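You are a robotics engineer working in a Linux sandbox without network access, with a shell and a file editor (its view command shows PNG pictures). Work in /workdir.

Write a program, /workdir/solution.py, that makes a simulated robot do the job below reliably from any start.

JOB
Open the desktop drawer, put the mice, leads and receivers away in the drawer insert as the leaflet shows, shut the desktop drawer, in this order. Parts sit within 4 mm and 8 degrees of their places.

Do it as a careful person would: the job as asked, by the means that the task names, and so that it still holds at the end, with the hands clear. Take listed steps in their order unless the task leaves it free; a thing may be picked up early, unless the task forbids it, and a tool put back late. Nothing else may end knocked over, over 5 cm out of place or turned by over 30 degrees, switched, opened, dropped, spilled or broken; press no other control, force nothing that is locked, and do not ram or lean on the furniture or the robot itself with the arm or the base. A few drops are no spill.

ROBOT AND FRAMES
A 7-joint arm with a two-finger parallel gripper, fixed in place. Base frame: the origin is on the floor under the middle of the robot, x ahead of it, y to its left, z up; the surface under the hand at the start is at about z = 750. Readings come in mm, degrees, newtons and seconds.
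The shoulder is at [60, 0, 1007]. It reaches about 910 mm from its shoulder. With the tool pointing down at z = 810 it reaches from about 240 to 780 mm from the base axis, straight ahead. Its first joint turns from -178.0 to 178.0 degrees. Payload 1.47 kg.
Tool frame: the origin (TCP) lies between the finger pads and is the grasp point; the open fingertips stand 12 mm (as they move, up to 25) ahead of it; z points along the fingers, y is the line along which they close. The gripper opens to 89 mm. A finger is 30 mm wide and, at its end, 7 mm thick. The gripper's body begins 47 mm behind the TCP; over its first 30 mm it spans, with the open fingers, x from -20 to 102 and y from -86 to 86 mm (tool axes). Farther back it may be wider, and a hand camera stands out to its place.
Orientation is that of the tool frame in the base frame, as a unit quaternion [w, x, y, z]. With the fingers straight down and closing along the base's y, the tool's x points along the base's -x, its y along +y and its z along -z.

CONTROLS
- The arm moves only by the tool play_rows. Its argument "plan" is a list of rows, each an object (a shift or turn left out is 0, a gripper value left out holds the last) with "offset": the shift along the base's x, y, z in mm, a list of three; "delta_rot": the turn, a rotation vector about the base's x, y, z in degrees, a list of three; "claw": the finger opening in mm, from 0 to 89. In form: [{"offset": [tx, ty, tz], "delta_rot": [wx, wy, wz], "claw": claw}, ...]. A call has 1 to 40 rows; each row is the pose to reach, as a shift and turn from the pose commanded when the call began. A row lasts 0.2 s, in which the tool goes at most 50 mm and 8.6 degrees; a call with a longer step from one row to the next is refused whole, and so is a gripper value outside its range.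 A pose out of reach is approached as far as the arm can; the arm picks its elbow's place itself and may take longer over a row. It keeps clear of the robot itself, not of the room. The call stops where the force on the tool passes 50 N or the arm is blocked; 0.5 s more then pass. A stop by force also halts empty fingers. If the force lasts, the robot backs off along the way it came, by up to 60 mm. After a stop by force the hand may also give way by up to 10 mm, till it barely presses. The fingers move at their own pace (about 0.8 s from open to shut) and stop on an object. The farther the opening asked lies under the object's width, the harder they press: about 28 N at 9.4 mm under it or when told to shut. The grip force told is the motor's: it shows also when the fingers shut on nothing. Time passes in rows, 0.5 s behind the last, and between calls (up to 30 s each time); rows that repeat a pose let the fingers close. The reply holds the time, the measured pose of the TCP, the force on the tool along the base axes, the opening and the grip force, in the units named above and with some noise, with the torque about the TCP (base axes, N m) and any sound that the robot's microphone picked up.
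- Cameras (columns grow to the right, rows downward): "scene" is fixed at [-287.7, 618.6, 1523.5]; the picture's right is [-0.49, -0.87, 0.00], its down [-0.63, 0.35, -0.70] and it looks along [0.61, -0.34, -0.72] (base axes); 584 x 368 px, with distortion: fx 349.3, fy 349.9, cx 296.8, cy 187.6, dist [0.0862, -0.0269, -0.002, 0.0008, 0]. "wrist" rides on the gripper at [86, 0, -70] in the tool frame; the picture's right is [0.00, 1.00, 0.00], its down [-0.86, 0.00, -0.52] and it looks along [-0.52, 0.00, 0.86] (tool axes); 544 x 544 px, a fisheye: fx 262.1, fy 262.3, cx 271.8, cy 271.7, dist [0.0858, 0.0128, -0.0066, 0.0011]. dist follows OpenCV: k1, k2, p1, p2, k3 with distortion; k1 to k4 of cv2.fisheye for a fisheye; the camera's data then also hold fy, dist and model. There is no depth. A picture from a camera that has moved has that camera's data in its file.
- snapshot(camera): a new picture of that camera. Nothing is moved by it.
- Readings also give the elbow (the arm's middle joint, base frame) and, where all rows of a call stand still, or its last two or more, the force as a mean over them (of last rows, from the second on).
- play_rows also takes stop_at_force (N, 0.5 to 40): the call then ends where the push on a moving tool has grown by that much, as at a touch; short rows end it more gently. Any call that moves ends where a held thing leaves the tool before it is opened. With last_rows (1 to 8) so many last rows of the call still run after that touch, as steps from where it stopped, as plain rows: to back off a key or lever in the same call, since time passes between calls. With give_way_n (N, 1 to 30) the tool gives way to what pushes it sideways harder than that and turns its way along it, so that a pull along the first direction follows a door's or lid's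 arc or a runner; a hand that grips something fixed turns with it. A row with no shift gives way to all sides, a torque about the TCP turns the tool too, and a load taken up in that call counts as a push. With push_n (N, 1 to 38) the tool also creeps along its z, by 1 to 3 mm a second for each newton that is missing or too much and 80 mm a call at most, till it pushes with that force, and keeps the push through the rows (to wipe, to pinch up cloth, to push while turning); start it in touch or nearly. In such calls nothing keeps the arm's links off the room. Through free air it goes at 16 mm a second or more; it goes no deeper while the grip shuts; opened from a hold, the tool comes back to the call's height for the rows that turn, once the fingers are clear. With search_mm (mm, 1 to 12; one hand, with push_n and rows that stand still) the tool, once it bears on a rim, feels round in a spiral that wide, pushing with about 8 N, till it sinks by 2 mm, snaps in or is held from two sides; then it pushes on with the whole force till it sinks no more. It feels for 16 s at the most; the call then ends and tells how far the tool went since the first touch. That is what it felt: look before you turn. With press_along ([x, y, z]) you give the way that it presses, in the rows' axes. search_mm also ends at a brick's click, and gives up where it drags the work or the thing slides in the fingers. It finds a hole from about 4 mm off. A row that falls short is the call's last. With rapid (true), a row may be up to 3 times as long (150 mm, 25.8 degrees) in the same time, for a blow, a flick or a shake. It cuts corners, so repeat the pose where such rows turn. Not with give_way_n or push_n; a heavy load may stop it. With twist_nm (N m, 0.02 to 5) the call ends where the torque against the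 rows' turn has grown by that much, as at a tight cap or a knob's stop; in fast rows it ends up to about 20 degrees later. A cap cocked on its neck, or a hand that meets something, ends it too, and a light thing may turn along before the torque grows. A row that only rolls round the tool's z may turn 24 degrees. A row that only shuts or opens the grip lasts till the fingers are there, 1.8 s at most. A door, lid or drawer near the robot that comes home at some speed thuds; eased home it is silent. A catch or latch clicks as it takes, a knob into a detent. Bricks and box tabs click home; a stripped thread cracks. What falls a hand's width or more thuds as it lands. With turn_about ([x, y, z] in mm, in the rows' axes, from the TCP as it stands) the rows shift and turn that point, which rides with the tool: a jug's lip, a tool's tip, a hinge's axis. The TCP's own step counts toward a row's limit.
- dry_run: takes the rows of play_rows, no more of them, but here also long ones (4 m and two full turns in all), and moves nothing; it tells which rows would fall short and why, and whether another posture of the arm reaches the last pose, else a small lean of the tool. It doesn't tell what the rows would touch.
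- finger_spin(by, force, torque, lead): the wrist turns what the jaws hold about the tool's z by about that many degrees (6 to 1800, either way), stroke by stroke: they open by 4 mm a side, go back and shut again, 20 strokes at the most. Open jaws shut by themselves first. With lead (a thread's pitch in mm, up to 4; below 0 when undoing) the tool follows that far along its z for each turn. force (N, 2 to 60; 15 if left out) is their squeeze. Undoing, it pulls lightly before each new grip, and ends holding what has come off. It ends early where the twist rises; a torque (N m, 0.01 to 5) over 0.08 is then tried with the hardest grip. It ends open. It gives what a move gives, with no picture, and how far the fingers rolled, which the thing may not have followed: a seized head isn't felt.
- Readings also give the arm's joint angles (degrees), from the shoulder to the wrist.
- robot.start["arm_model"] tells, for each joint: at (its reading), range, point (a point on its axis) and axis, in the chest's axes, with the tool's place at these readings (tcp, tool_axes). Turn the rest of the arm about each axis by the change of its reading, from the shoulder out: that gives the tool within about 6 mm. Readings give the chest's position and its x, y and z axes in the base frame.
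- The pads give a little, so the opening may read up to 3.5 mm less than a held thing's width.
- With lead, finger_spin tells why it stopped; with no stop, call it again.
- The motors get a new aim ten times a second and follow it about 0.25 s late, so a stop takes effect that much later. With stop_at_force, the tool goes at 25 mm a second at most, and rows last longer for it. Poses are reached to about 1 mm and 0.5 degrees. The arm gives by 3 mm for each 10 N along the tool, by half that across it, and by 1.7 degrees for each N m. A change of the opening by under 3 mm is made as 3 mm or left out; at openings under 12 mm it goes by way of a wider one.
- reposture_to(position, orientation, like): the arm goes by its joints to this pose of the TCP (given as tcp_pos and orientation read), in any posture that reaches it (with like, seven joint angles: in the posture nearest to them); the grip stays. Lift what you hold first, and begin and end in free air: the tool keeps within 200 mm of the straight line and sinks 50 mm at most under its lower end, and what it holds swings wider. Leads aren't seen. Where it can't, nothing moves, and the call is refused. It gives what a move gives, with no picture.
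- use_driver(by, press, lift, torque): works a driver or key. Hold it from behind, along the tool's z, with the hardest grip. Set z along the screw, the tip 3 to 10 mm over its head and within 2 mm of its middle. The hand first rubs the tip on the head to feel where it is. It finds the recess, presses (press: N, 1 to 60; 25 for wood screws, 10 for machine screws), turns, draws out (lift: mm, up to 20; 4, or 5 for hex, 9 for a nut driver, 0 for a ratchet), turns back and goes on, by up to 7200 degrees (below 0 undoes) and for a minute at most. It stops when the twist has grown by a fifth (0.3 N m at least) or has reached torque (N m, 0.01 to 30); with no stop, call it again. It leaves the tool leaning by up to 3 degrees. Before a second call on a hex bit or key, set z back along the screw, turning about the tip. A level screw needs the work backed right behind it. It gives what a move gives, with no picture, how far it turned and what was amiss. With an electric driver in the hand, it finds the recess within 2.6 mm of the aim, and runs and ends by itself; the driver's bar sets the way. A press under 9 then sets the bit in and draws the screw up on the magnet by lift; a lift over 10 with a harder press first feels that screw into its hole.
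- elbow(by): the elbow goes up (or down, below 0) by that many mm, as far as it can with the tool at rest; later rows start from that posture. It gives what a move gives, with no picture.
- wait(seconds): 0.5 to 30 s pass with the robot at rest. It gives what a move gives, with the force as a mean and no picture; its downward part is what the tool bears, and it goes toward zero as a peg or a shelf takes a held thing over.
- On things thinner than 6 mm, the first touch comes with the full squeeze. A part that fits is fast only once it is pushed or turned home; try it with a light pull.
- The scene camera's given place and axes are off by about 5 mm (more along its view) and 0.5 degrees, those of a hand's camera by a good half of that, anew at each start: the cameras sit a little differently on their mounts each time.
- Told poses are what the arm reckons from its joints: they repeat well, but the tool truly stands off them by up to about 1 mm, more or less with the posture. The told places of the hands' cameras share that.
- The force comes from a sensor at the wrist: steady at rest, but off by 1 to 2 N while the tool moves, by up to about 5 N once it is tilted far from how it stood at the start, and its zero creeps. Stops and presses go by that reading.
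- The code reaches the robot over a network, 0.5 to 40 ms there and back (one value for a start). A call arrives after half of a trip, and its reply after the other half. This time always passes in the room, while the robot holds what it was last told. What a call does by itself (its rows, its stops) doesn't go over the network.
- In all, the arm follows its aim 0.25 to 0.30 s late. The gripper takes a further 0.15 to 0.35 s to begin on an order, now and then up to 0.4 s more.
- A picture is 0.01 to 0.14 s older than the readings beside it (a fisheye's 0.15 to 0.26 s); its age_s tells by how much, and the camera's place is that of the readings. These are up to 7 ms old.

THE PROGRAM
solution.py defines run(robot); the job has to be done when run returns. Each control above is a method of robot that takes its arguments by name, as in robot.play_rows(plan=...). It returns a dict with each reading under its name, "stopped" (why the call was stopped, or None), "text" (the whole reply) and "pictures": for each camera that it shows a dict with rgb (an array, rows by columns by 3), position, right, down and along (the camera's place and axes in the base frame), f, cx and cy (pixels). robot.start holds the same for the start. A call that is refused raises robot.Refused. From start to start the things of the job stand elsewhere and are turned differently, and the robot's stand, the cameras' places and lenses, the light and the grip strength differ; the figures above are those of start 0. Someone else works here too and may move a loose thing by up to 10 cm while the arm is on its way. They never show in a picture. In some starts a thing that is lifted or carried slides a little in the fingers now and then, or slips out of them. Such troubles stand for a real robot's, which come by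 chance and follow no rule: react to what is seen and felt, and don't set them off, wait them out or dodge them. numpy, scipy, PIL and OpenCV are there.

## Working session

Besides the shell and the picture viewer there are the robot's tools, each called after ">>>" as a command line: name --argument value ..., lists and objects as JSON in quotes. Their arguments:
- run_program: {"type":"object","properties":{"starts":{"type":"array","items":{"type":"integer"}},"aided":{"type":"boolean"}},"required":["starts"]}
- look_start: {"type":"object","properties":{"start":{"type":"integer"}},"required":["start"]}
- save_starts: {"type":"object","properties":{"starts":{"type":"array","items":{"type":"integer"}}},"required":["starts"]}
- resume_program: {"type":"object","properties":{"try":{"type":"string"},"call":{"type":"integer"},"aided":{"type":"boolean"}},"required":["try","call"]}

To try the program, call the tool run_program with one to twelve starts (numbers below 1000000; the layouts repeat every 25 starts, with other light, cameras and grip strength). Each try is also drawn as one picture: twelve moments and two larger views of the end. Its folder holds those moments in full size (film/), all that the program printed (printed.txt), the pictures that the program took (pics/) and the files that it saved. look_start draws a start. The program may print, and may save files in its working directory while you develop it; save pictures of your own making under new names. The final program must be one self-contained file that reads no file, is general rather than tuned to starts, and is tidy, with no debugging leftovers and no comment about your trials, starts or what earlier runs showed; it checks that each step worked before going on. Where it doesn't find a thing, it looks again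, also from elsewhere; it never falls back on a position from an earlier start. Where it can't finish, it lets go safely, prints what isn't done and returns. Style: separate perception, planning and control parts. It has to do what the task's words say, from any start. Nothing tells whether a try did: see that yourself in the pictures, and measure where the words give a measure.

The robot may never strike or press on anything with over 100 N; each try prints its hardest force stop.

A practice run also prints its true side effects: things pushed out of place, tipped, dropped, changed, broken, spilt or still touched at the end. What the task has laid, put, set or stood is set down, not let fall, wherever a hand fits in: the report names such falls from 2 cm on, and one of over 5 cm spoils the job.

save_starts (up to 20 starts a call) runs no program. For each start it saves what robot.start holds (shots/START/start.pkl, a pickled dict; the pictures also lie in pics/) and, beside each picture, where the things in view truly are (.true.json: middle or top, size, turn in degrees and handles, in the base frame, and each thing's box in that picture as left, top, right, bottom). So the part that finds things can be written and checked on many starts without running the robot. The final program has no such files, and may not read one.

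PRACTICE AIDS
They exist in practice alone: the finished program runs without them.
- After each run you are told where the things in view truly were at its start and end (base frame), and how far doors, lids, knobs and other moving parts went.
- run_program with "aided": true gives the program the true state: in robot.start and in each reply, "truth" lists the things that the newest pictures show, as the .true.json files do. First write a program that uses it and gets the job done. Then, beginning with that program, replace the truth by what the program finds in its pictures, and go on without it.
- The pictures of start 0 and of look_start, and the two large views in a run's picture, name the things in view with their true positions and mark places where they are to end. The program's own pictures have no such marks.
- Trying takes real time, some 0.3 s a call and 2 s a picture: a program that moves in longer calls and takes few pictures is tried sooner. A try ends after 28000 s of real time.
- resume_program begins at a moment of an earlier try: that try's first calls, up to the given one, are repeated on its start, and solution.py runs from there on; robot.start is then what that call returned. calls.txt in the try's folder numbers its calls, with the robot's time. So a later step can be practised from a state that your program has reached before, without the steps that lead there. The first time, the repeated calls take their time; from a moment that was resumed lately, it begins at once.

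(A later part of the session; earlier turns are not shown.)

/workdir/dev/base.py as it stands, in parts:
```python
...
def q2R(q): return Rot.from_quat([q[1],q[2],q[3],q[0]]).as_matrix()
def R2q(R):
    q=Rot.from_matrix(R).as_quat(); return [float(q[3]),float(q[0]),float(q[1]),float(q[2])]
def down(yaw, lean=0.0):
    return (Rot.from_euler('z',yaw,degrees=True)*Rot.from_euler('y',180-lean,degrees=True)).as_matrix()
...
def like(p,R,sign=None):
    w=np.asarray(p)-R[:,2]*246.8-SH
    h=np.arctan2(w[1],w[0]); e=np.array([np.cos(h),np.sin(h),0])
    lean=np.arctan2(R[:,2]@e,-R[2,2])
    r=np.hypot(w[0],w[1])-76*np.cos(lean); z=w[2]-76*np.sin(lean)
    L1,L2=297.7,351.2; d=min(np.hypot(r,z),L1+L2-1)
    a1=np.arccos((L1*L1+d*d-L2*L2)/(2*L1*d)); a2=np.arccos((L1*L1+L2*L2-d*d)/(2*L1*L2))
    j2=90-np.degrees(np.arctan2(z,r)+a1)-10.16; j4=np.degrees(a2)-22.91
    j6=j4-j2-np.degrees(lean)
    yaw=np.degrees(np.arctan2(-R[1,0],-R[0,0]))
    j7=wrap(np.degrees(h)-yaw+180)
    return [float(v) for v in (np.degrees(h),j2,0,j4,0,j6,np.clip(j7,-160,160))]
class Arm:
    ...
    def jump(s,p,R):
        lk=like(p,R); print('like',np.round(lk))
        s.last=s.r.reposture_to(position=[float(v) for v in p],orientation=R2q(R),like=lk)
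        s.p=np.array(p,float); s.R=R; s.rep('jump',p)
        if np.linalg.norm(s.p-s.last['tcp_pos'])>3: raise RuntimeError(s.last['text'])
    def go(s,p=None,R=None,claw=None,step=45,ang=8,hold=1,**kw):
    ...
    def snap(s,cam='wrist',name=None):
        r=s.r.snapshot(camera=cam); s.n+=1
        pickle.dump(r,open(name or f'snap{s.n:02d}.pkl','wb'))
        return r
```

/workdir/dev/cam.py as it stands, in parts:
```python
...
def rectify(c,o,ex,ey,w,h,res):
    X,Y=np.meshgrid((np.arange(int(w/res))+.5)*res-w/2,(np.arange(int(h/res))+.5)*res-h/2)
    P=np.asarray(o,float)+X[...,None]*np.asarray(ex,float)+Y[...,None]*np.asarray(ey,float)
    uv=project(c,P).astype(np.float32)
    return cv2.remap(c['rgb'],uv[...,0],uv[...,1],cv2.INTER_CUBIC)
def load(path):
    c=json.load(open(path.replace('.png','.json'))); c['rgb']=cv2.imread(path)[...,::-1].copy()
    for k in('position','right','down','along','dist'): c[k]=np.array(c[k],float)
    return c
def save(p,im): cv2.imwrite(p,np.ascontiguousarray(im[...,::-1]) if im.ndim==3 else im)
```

View /workdir/v/a.png

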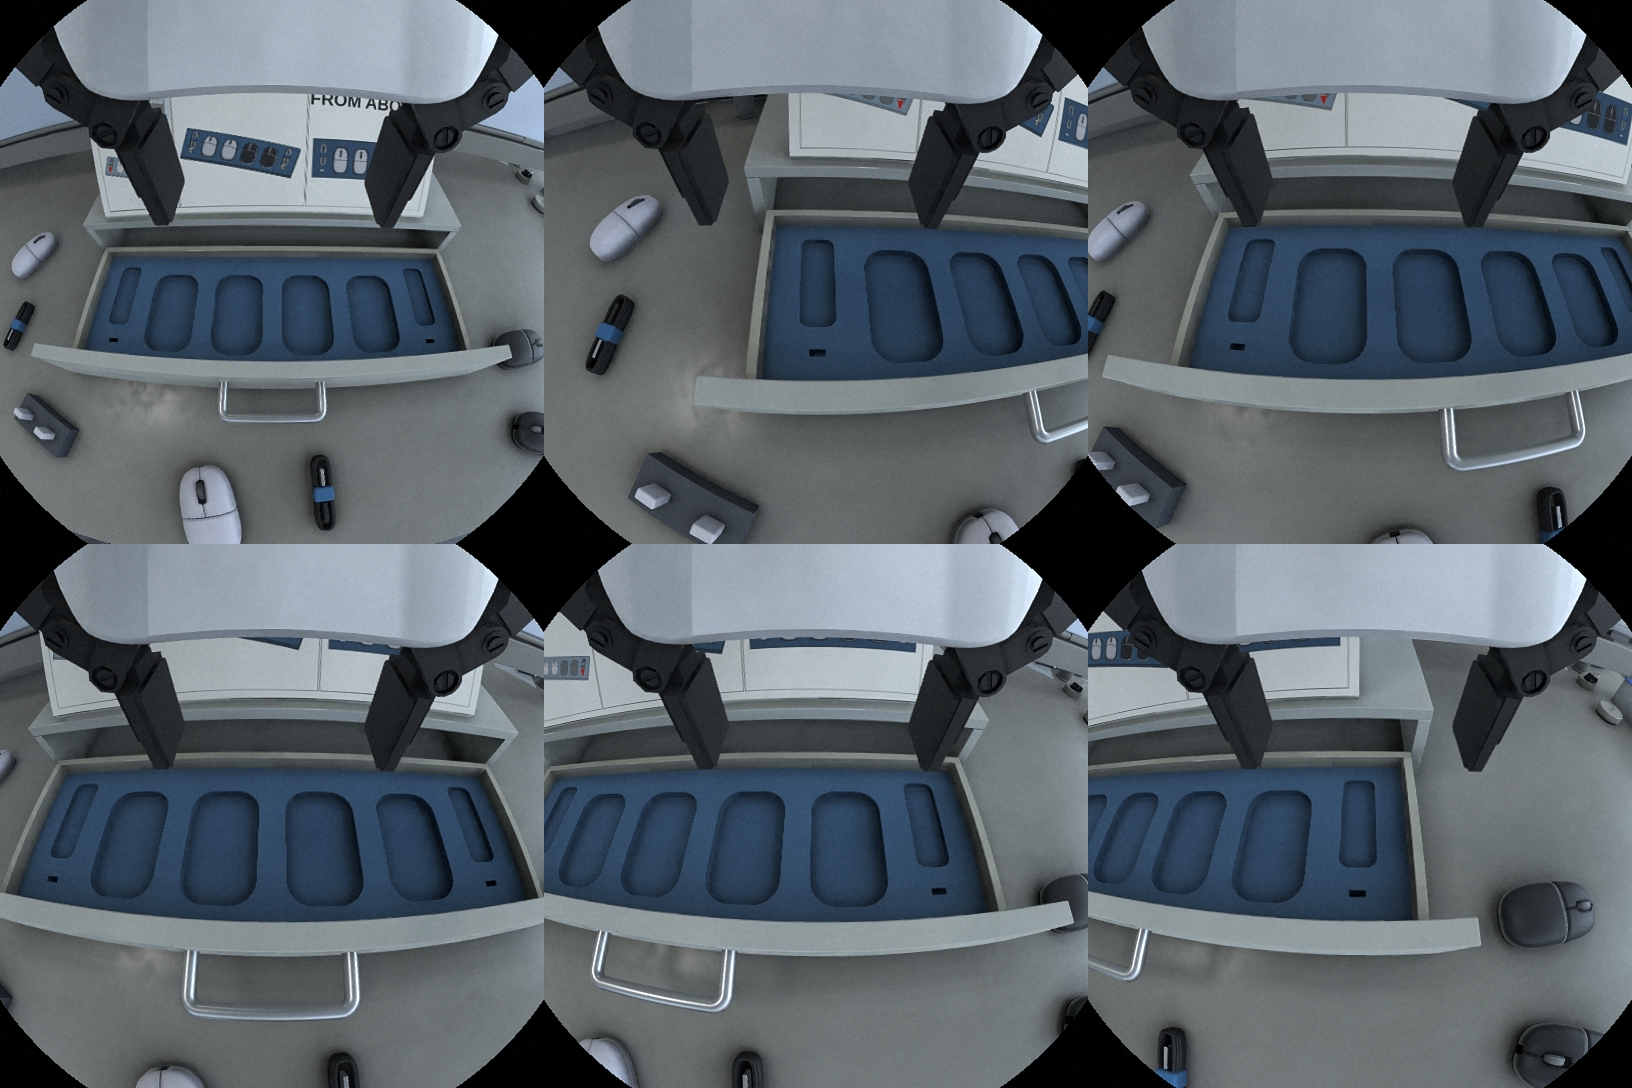

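View /workdir/runs/006_start22/film.png

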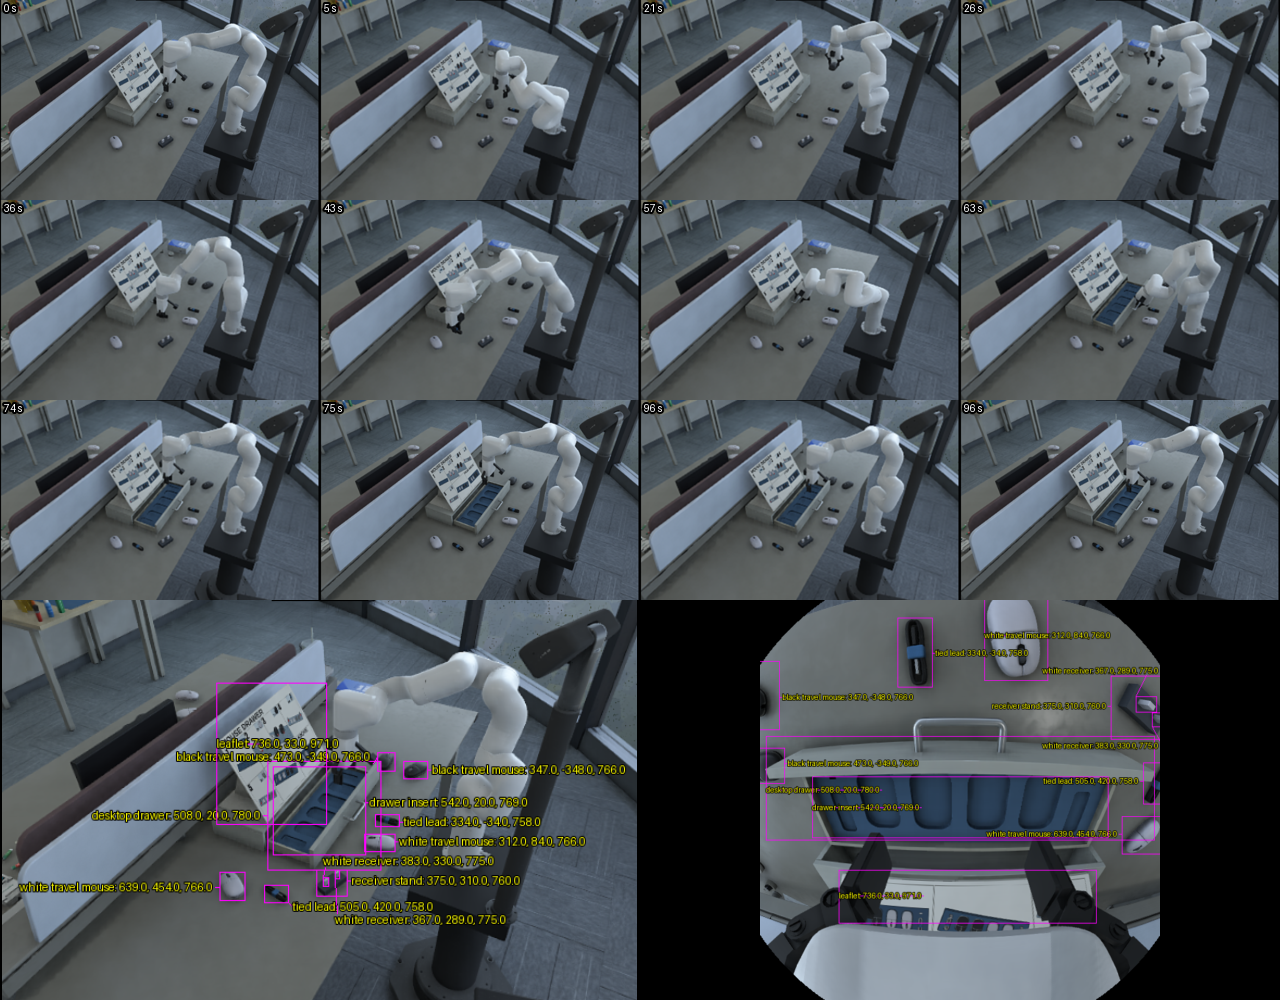

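```bash
cd /workdir; python3 - <<'E'
import sys; sys.path.insert(0,'dev')
from cam import *
import glob
fs=sorted(glob.glob('runs/006_start22/pics/*wrist.png'))[1:]
cs=[load(f) for f in fs]
out=[]
res=.3
for i in (15,17,19):
    im=rectify(cs[i],[542,20,777],[0,-1,0],[-1,0,0],520,170,res)
    im=np.clip(im.astype('f4')*1.8,0,255).astype('u1')
    for U in range(-250,251,10): cv2.line(im,(int((U+260)/res),0),(int((U+260)/res),10 if U%50 else 25),(255,255,0),1)
    for a in range(-80,81,10): cv2.line(im,(0,int((a+85)/res)),(15 if a%50 else 40,int((a+85)/res)),(255,255,0),1)
    out.append(im)
save('v/a.png',np.vstack(out))
ims=[cv2.rotate(cv2.imread(f),cv2.ROTATE_180) for f in fs]
cv2.imwrite('v/b.png',np.vstack([np.hstack([ims[k] for k in ks]) for ks in ((1,2,3),(6,7,8),(10,11,12))]))
E
```

```text
(no output)
```

View /workdir/v/a.png

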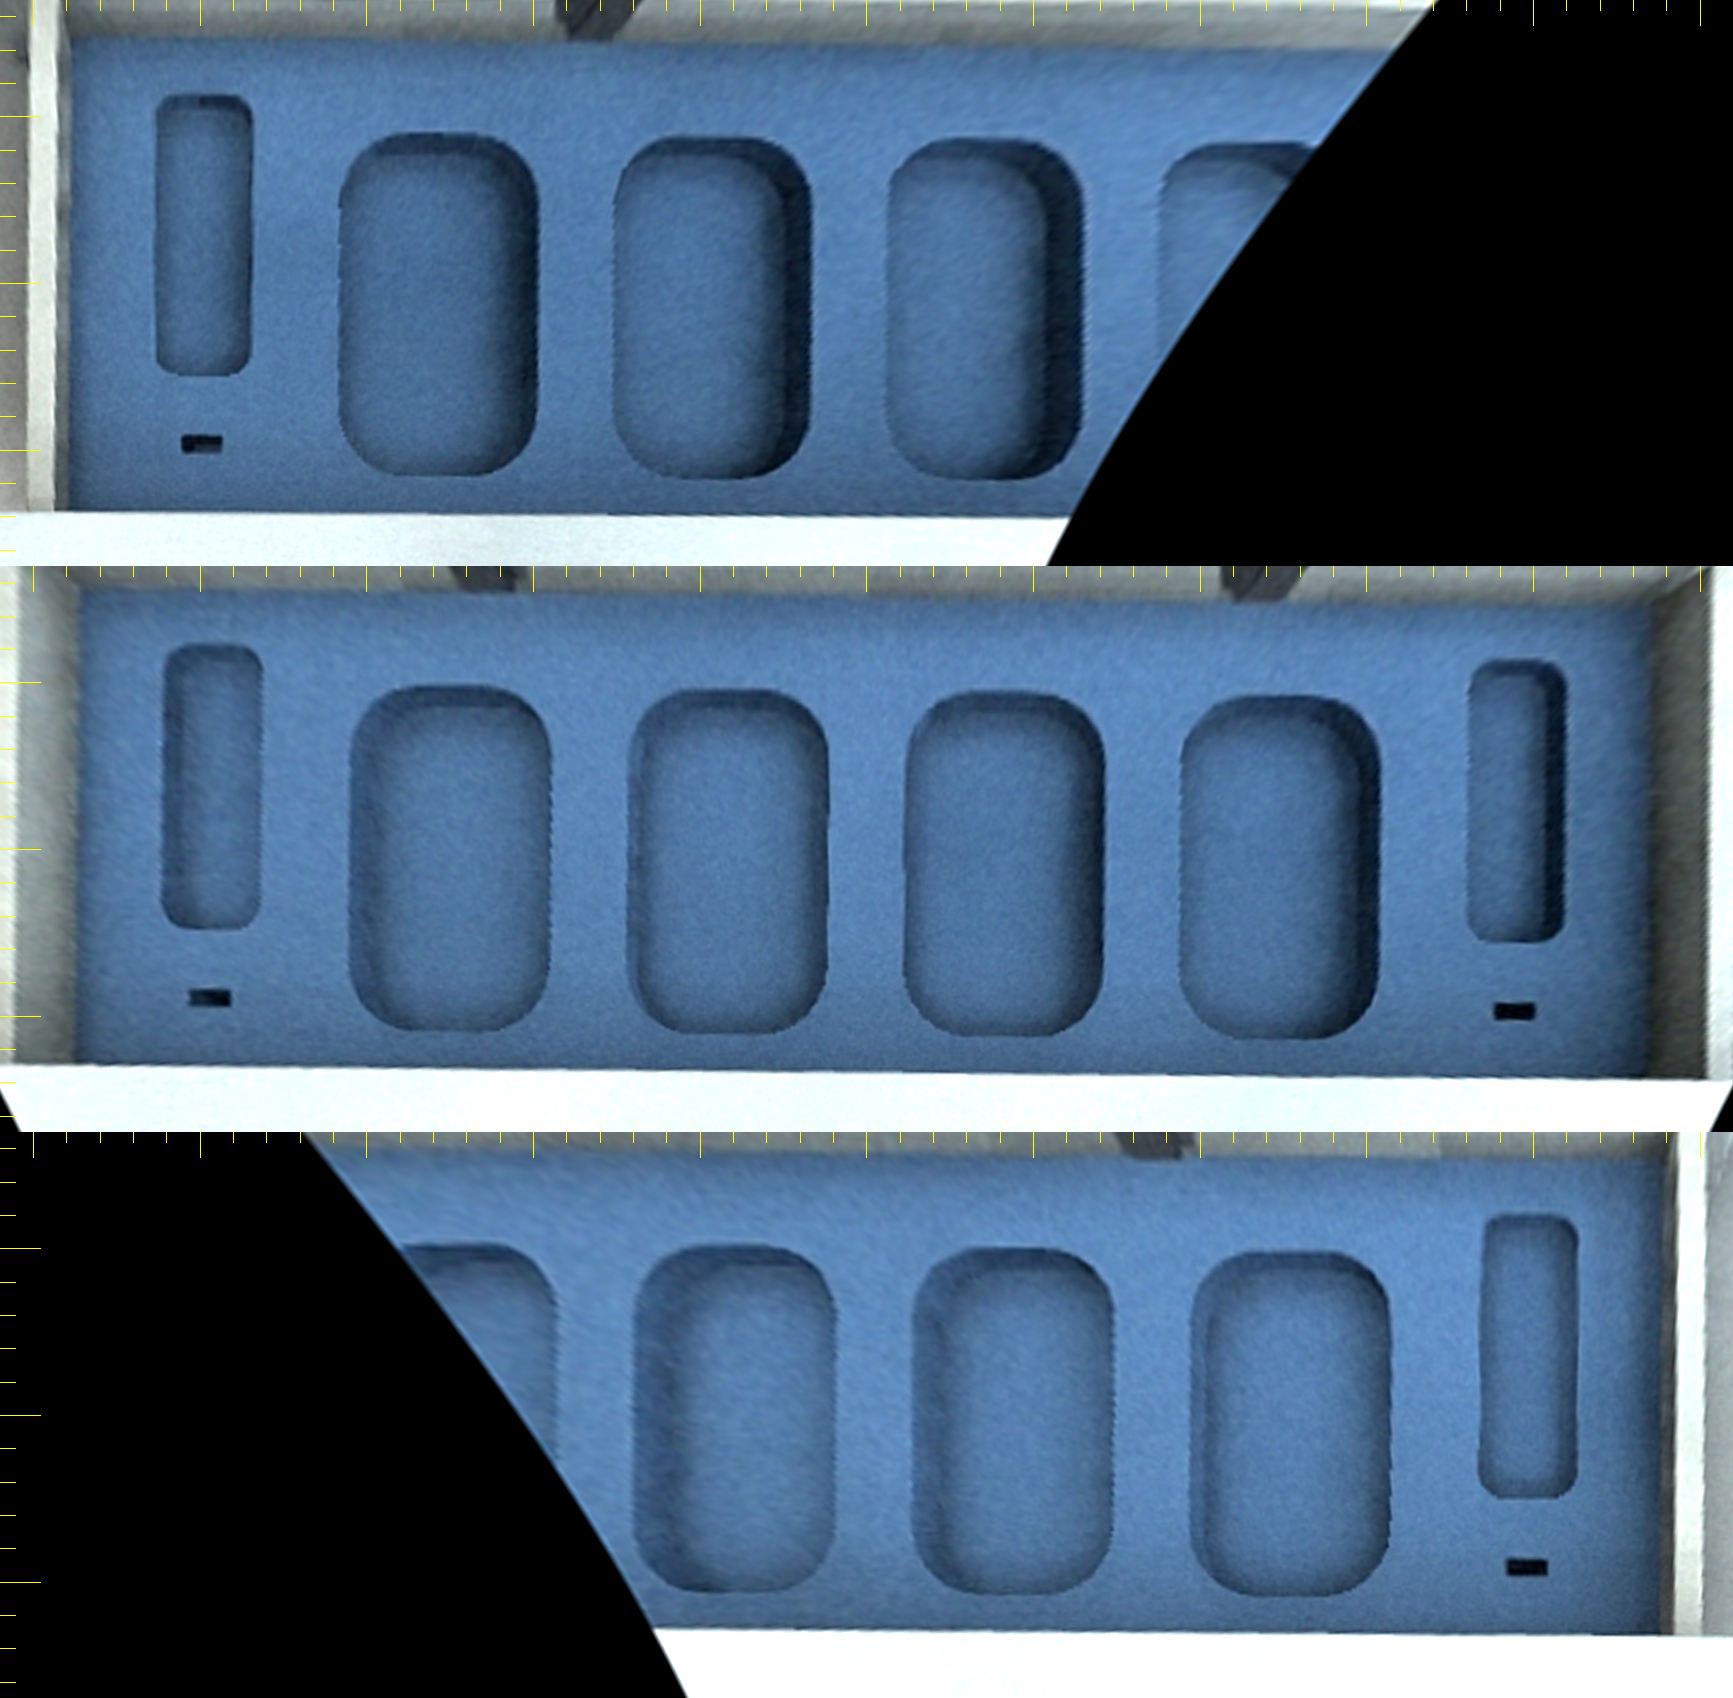

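View /workdir/v/b.png

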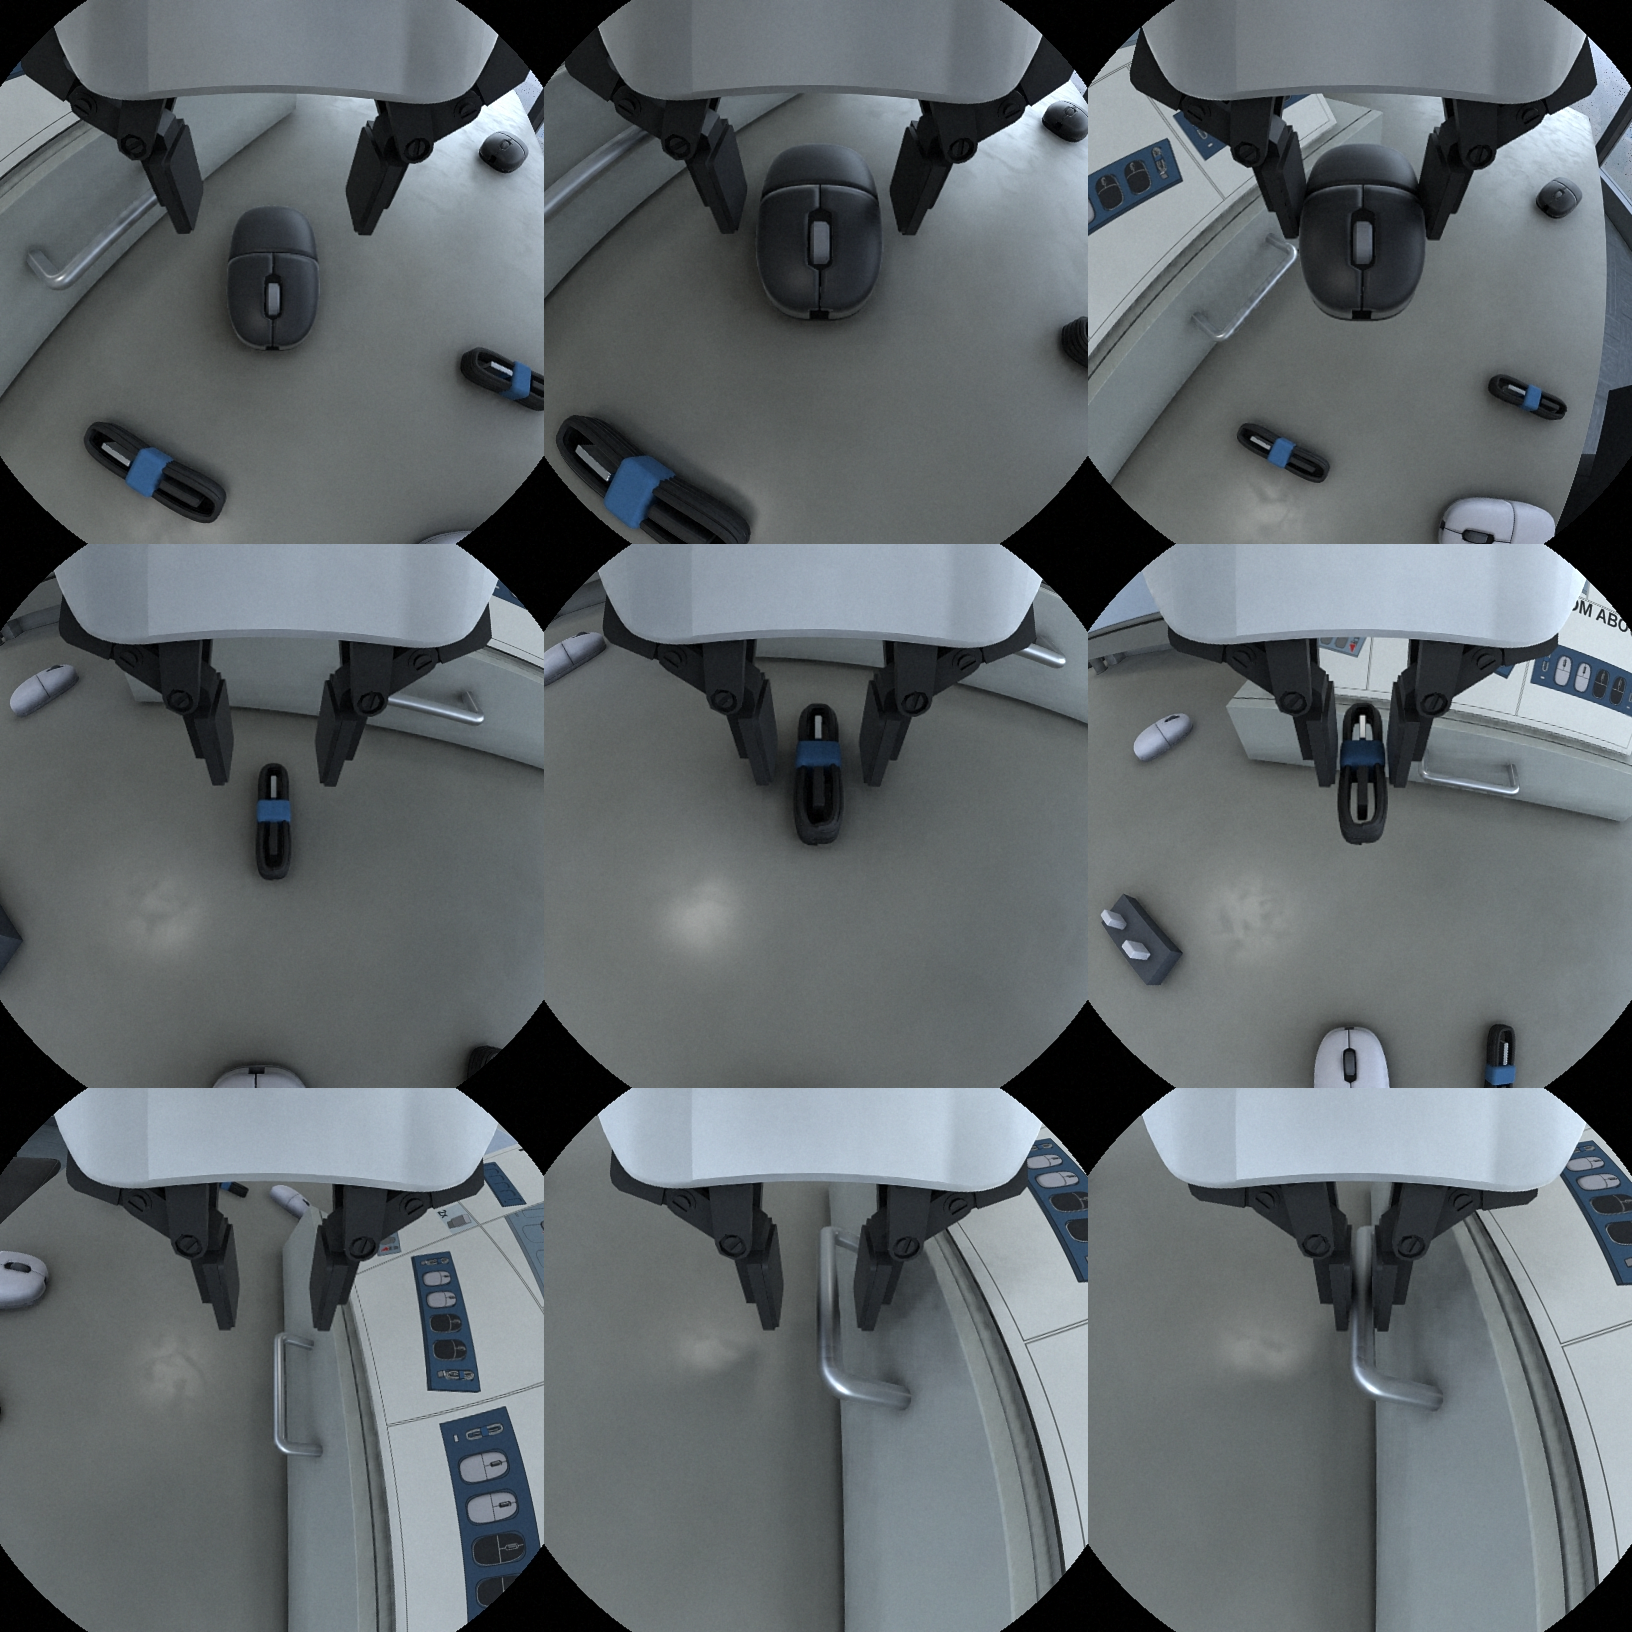

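```bash
cd /workdir; sed -i 's/j4=np.degrees(a2)-22.91/j4=180-(np.degrees(a2)-22.91)/; s/j6=j4-j2-np.degrees(lean)/j6=180-j4-j2-np.degrees(lean)/' dev/base.py
cat > dev/ex3.py <<'E'
def run(robot):
    A=Arm(robot)
    T=robot.start['truth']
    dr=[t for t in T if t['name']=='desktop drawer'][0]
    a=np.array(dr['axis'],float);a/=np.linalg.norm(a);u=np.array([-a[1],a[0],0]);c=np.array(dr['centre'],float);c[2]=0
    W=lambda U,Aa,z:c+u*U+a*Aa+np.array([0,0,z])
    hy=np.degrees(np.arctan2(-a[1],-a[0]))
    A.jump(W(0,250,1100),down(hy+180))
    for U,aa,z in [(70,70,930),(195,70,930),(20,75,920),(175,-10,1075),(175,20,1010)]:
        A.go(W(U,aa+70,z),down(hy+180,-25)); A.go(W(U,aa+40,z-20),down(hy+180,-55)); A.snap(); A.go(W(U,aa+70,z),down(hy+180,-25))
    A.go(W(0,250,1150),down(hy+180))
    s=robot.start['pictures']['scene']
    P=s['position']+s['along']*330+s['down']*60
    print(P,s['along'],s['down'])
    for k in range(0,360,45):
        z=s['down']; x=Rot.from_rotvec(z*np.radians(k)).apply(s['right']); R=np.stack([x,np.cross(z,x),z],1)
        R=Rot.from_matrix(R).as_matrix()
        try:
            r=robot.reposture_to(position=P.tolist(),orientation=R2q(R)); A.p=P;A.R=R
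            A.snap('scene')
            if k in (90,):
                for w in (60,30,8,89):
                    A.go(claw=w,hold=4); A.snap('scene')
        except robot.Refused as e: print(k,e)
E
cat dev/base.py dev/ex3.py > solution.py
```

```text
(no output)
```

>>> run_program --starts '[17]' --aided true

```text
start 17: the program ran to its end; ended at 55 s after 46 calls; force stops 0; side effects: none; picture: runs/007_start17/film.png
truly, at the start (base frame, mm): desktop drawer middle [567.0, 454.0, 780.0], slid to 0.0 (shut 0.0, open 165.0); white travel mouse middle [322.0, 353.0, 766.0], turned -164.0 degrees; white travel mouse middle [281.0, 575.0, 766.0], turned 169.0 degrees; black travel mouse middle [559.0, 64.0, 766.0], turned 13.0 degrees; black travel mouse middle [590.0, 227.0, 766.0], turned -148.0 degrees; tied lead middle [460.0, 210.0, 758.0], turned 60.0 degrees; white receiver middle [145.0, 376.0, 775.0], turned -32.0 degrees; tied lead middle [505.0, 330.0, 758.0], turned 12.0 degrees; white receiver middle [183.0, 353.0, 775.0], turned -32.0 degrees
truly, at the end (base frame, mm): desktop drawer middle [567.0, 454.0, 780.0], slid to 0.0 (shut 0.0, open 165.0); white travel mouse middle [322.0, 353.0, 766.0], turned -164.0 degrees; white travel mouse middle [281.0, 575.0, 766.0], turned 169.0 degrees; white receiver middle [145.0, 376.0, 775.0], turned -32.0 degrees; white receiver middle [183.0, 353.0, 775.0], turned -32.0 degrees
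truly, parts that move: desktop drawer slides from 0 (shut) to 165 (open) mm: 0 at the start, 0 to 0 on the way, 0 at the end
 305.5 930. ] -> [517.8, 305.1, 930.2] None F [-0.1, 0.0, 0.5] w 88.8 j [34.3, 4.0, -1.3, 128.1, 12.8, 23.6, -22.6] t 8.9
go [605.9 217.1 930. ] -> [606.2, 216.7, 930.5] None F [-0.6, -0.2, 0.5] w 88.8 j [23.9, 11.3, -4.4, 117.5, 23.1, 30.1, -43.3] t 10.4
go [627.1 238.3 910. ] -> [627.5, 238.4, 909.9] None F [-0.5, -0.4, 1.4] w 88.8 j [6.7, 16.7, 16.0, 118.3, 110.6, 17.1, -128.8] t 11.9
go [605.9 217.1 930. ] -> [606.3, 216.8, 930.3] None F [-0.2, -0.5, 0.6] w 88.8 j [20.1, 11.4, -0.5, 117.2, 21.0, 30.4, -41.6] t 13.6
go [478.6 337.3 920. ] -> [478.1, 337.4, 920.2] None F [0.0, -0.4, 0.7] w 88.8 j [33.2, 2.8, 5.5, 131.6, 6.8, 21.0, -12.2] t 15.3
go [499.8 358.5 900. ] -> [499.4, 358.2, 899.7] None F [-0.9, -0.6, 0.9] w 88.8 j [-8.7, 23.3, 50.6, 143.6, 10.1, -34.3, -26.1] t 17.4
go [478.6 337.3 920. ] -> [478.1, 336.7, 920.2] None F [-0.1, -0.4, 0.1] w 88.8 j [10.0, 3.0, 28.6, 132.1, 4.0, 20.4, -10.1] t 19.0
go [ 648.3  287.8 1075. ] -> [648.7, 287.3, 1075.0] None F [-0.2, -0.6, 0.4] w 88.8 j [4.6, 18.1, 22.7, 86.4, 1.9, 53.1, -20.8] t 21.0
go [ 669.5  309.  1055. ] -> [669.3, 309.1, 1054.6] None F [-0.4, -0.7, 1.0] w 88.8 j [-11.6, 17.3, 43.1, 108.8, 41.3, 7.7, -59.2] t 22.6
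go [ 648.3  287.8 1075. ] -> [648.3, 287.5, 1074.9] None F [-0.3, -0.1, 0.2] w 88.8 j [6.0, 18.0, 21.1, 86.3, 2.6, 53.2, -21.5] t 24.2
go [ 627.1  266.6 1010. ] -> [626.7, 266.1, 1010.1] None F [-0.3, -0.3, 0.2] w 88.8 j [3.2, 13.6, 21.4, 102.6, 6.4, 41.5, -26.0] t 25.3
go [648.3 287.8 990. ] -> [648.6, 287.9, 990.4] None F [-0.4, -0.4, 1.0] w 88.8 j [-23.8, 23.0, 58.3, 114.8, 63.1, -1.2, -86.1] t 27.0
go [ 627.1  266.6 1010. ] -> [627.2, 266.2, 1010.3] None F [-0.4, -0.5, 0.6] w 88.8 j [6.8, 13.4, 17.5, 102.4, 7.7, 41.6, -26.6] t 28.6
go [ 390.2  277.2 1150. ] -> [390.0, 276.8, 1149.9] None F [-0.2, -0.3, 0.0] w 88.8 j [14.0, -7.8, 23.4, 94.6, 3.1, 92.5, -7.6] t 30.8
[  14.945  347.757 1308.064] [ 0.5609 -0.1721 -0.8098] [-0.7742  0.2375 -0.5867]
go [  14.9  347.8 1308.1] -> [14.6, 348.0, 1308.2] None F [-0.5, 0.0, -1.4] w 60.0 j [57.4, -23.0, 1.6, 99.9, 56.8, 108.9, -87.2] t 39.7
go [  14.9  347.8 1308.1] -> [14.6, 348.0, 1308.2] None F [-0.5, 0.1, -1.4] w 30.0 j [57.4, -23.0, 1.6, 99.9, 56.8, 108.9, -87.2] t 41.9
go [  14.9  347.8 1308.1] -> [14.6, 348.0, 1308.2] None F [-0.3, 0.2, -1.4] w 8.1 j [57.4, -23.0, 1.6, 99.9, 56.8, 108.9, -87.2] t 43.9
go [  14.9  347.8 1308.1] -> [14.6, 348.0, 1308.2] None F [-0.4, 0.2, -1.7] w 88.8 j [57.4, -23.0, 1.6, 99.9, 56.8, 108.9, -87.2] t 46.3
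```

```bash
cd /workdir; python3 - <<'E'
import sys; sys.path.insert(0,'dev')
from cam import *
from base import q2R
import glob
fs=sorted(glob.glob('runs/007_start17/snap*.pkl'))
rs=[pickle.load(open(f,'rb')) for f in fs]
print(len(rs),[list(r['pictures']) for r in rs])
sc=[r for r in rs if 'scene' in r['pictures']]
out=[]
res=.6
for r in sc[:8]:
    c=r['pictures']['scene']; R=q2R(r['orientation']); p=np.array(r['tcp_pos'])
    k=0 if abs(R[:,0]@c['right'])>abs(R[:,1]@c['right']) else 1
    if abs(R[:,k]@c['right'])<.9: continue
    im=rectify(c,p-R[:,2]*100,R[:,k],R[:,2],280,280,res)
    for U in range(-140,141,10): cv2.line(im,(int((U+140)/res),0),(int((U+140)/res),6 if U%50 else 15),(255,255,0),1)
    for z in range(-240,41,10): cv2.line(im,(0,int((z+240)/res)),(6 if z%50 else 15,int((z+240)/res)),(255,255,0),1)
    cv2.drawMarker(im,(int(140/res),int(240/res)),(255,0,0),0,10)
    out.append(im)
print(len(out))
while len(out)<6: out.append(out[0]*0)
save('v/a.png',np.vstack([np.hstack(out[:3]),np.hstack(out[3:6])]))
w=[r['pictures']['wrist']['rgb'] for r in rs if 'wrist' in r['pictures']]
save('v/b.png',np.vstack([np.hstack([cv2.resize(w[k][0:400,60:480],None,fx=2,fy=2,interpolation=cv2.INTER_CUBIC) for k in ks]) for ks in ((0,1),(2,3))]))
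E
```

```text
17 [['wrist'], ['wrist'], ['wrist'], ['wrist'], ['wrist'], ['scene'], ['scene'], ['scene'], ['scene'], ['scene'], ['scene'], ['scene'], ['scene'], ['scene'], ['scene'], ['scene'], ['scene']]Traceback (most recent call last):
  File "<stdin>", line 12, in <module>
KeyError: 'orientation'
```

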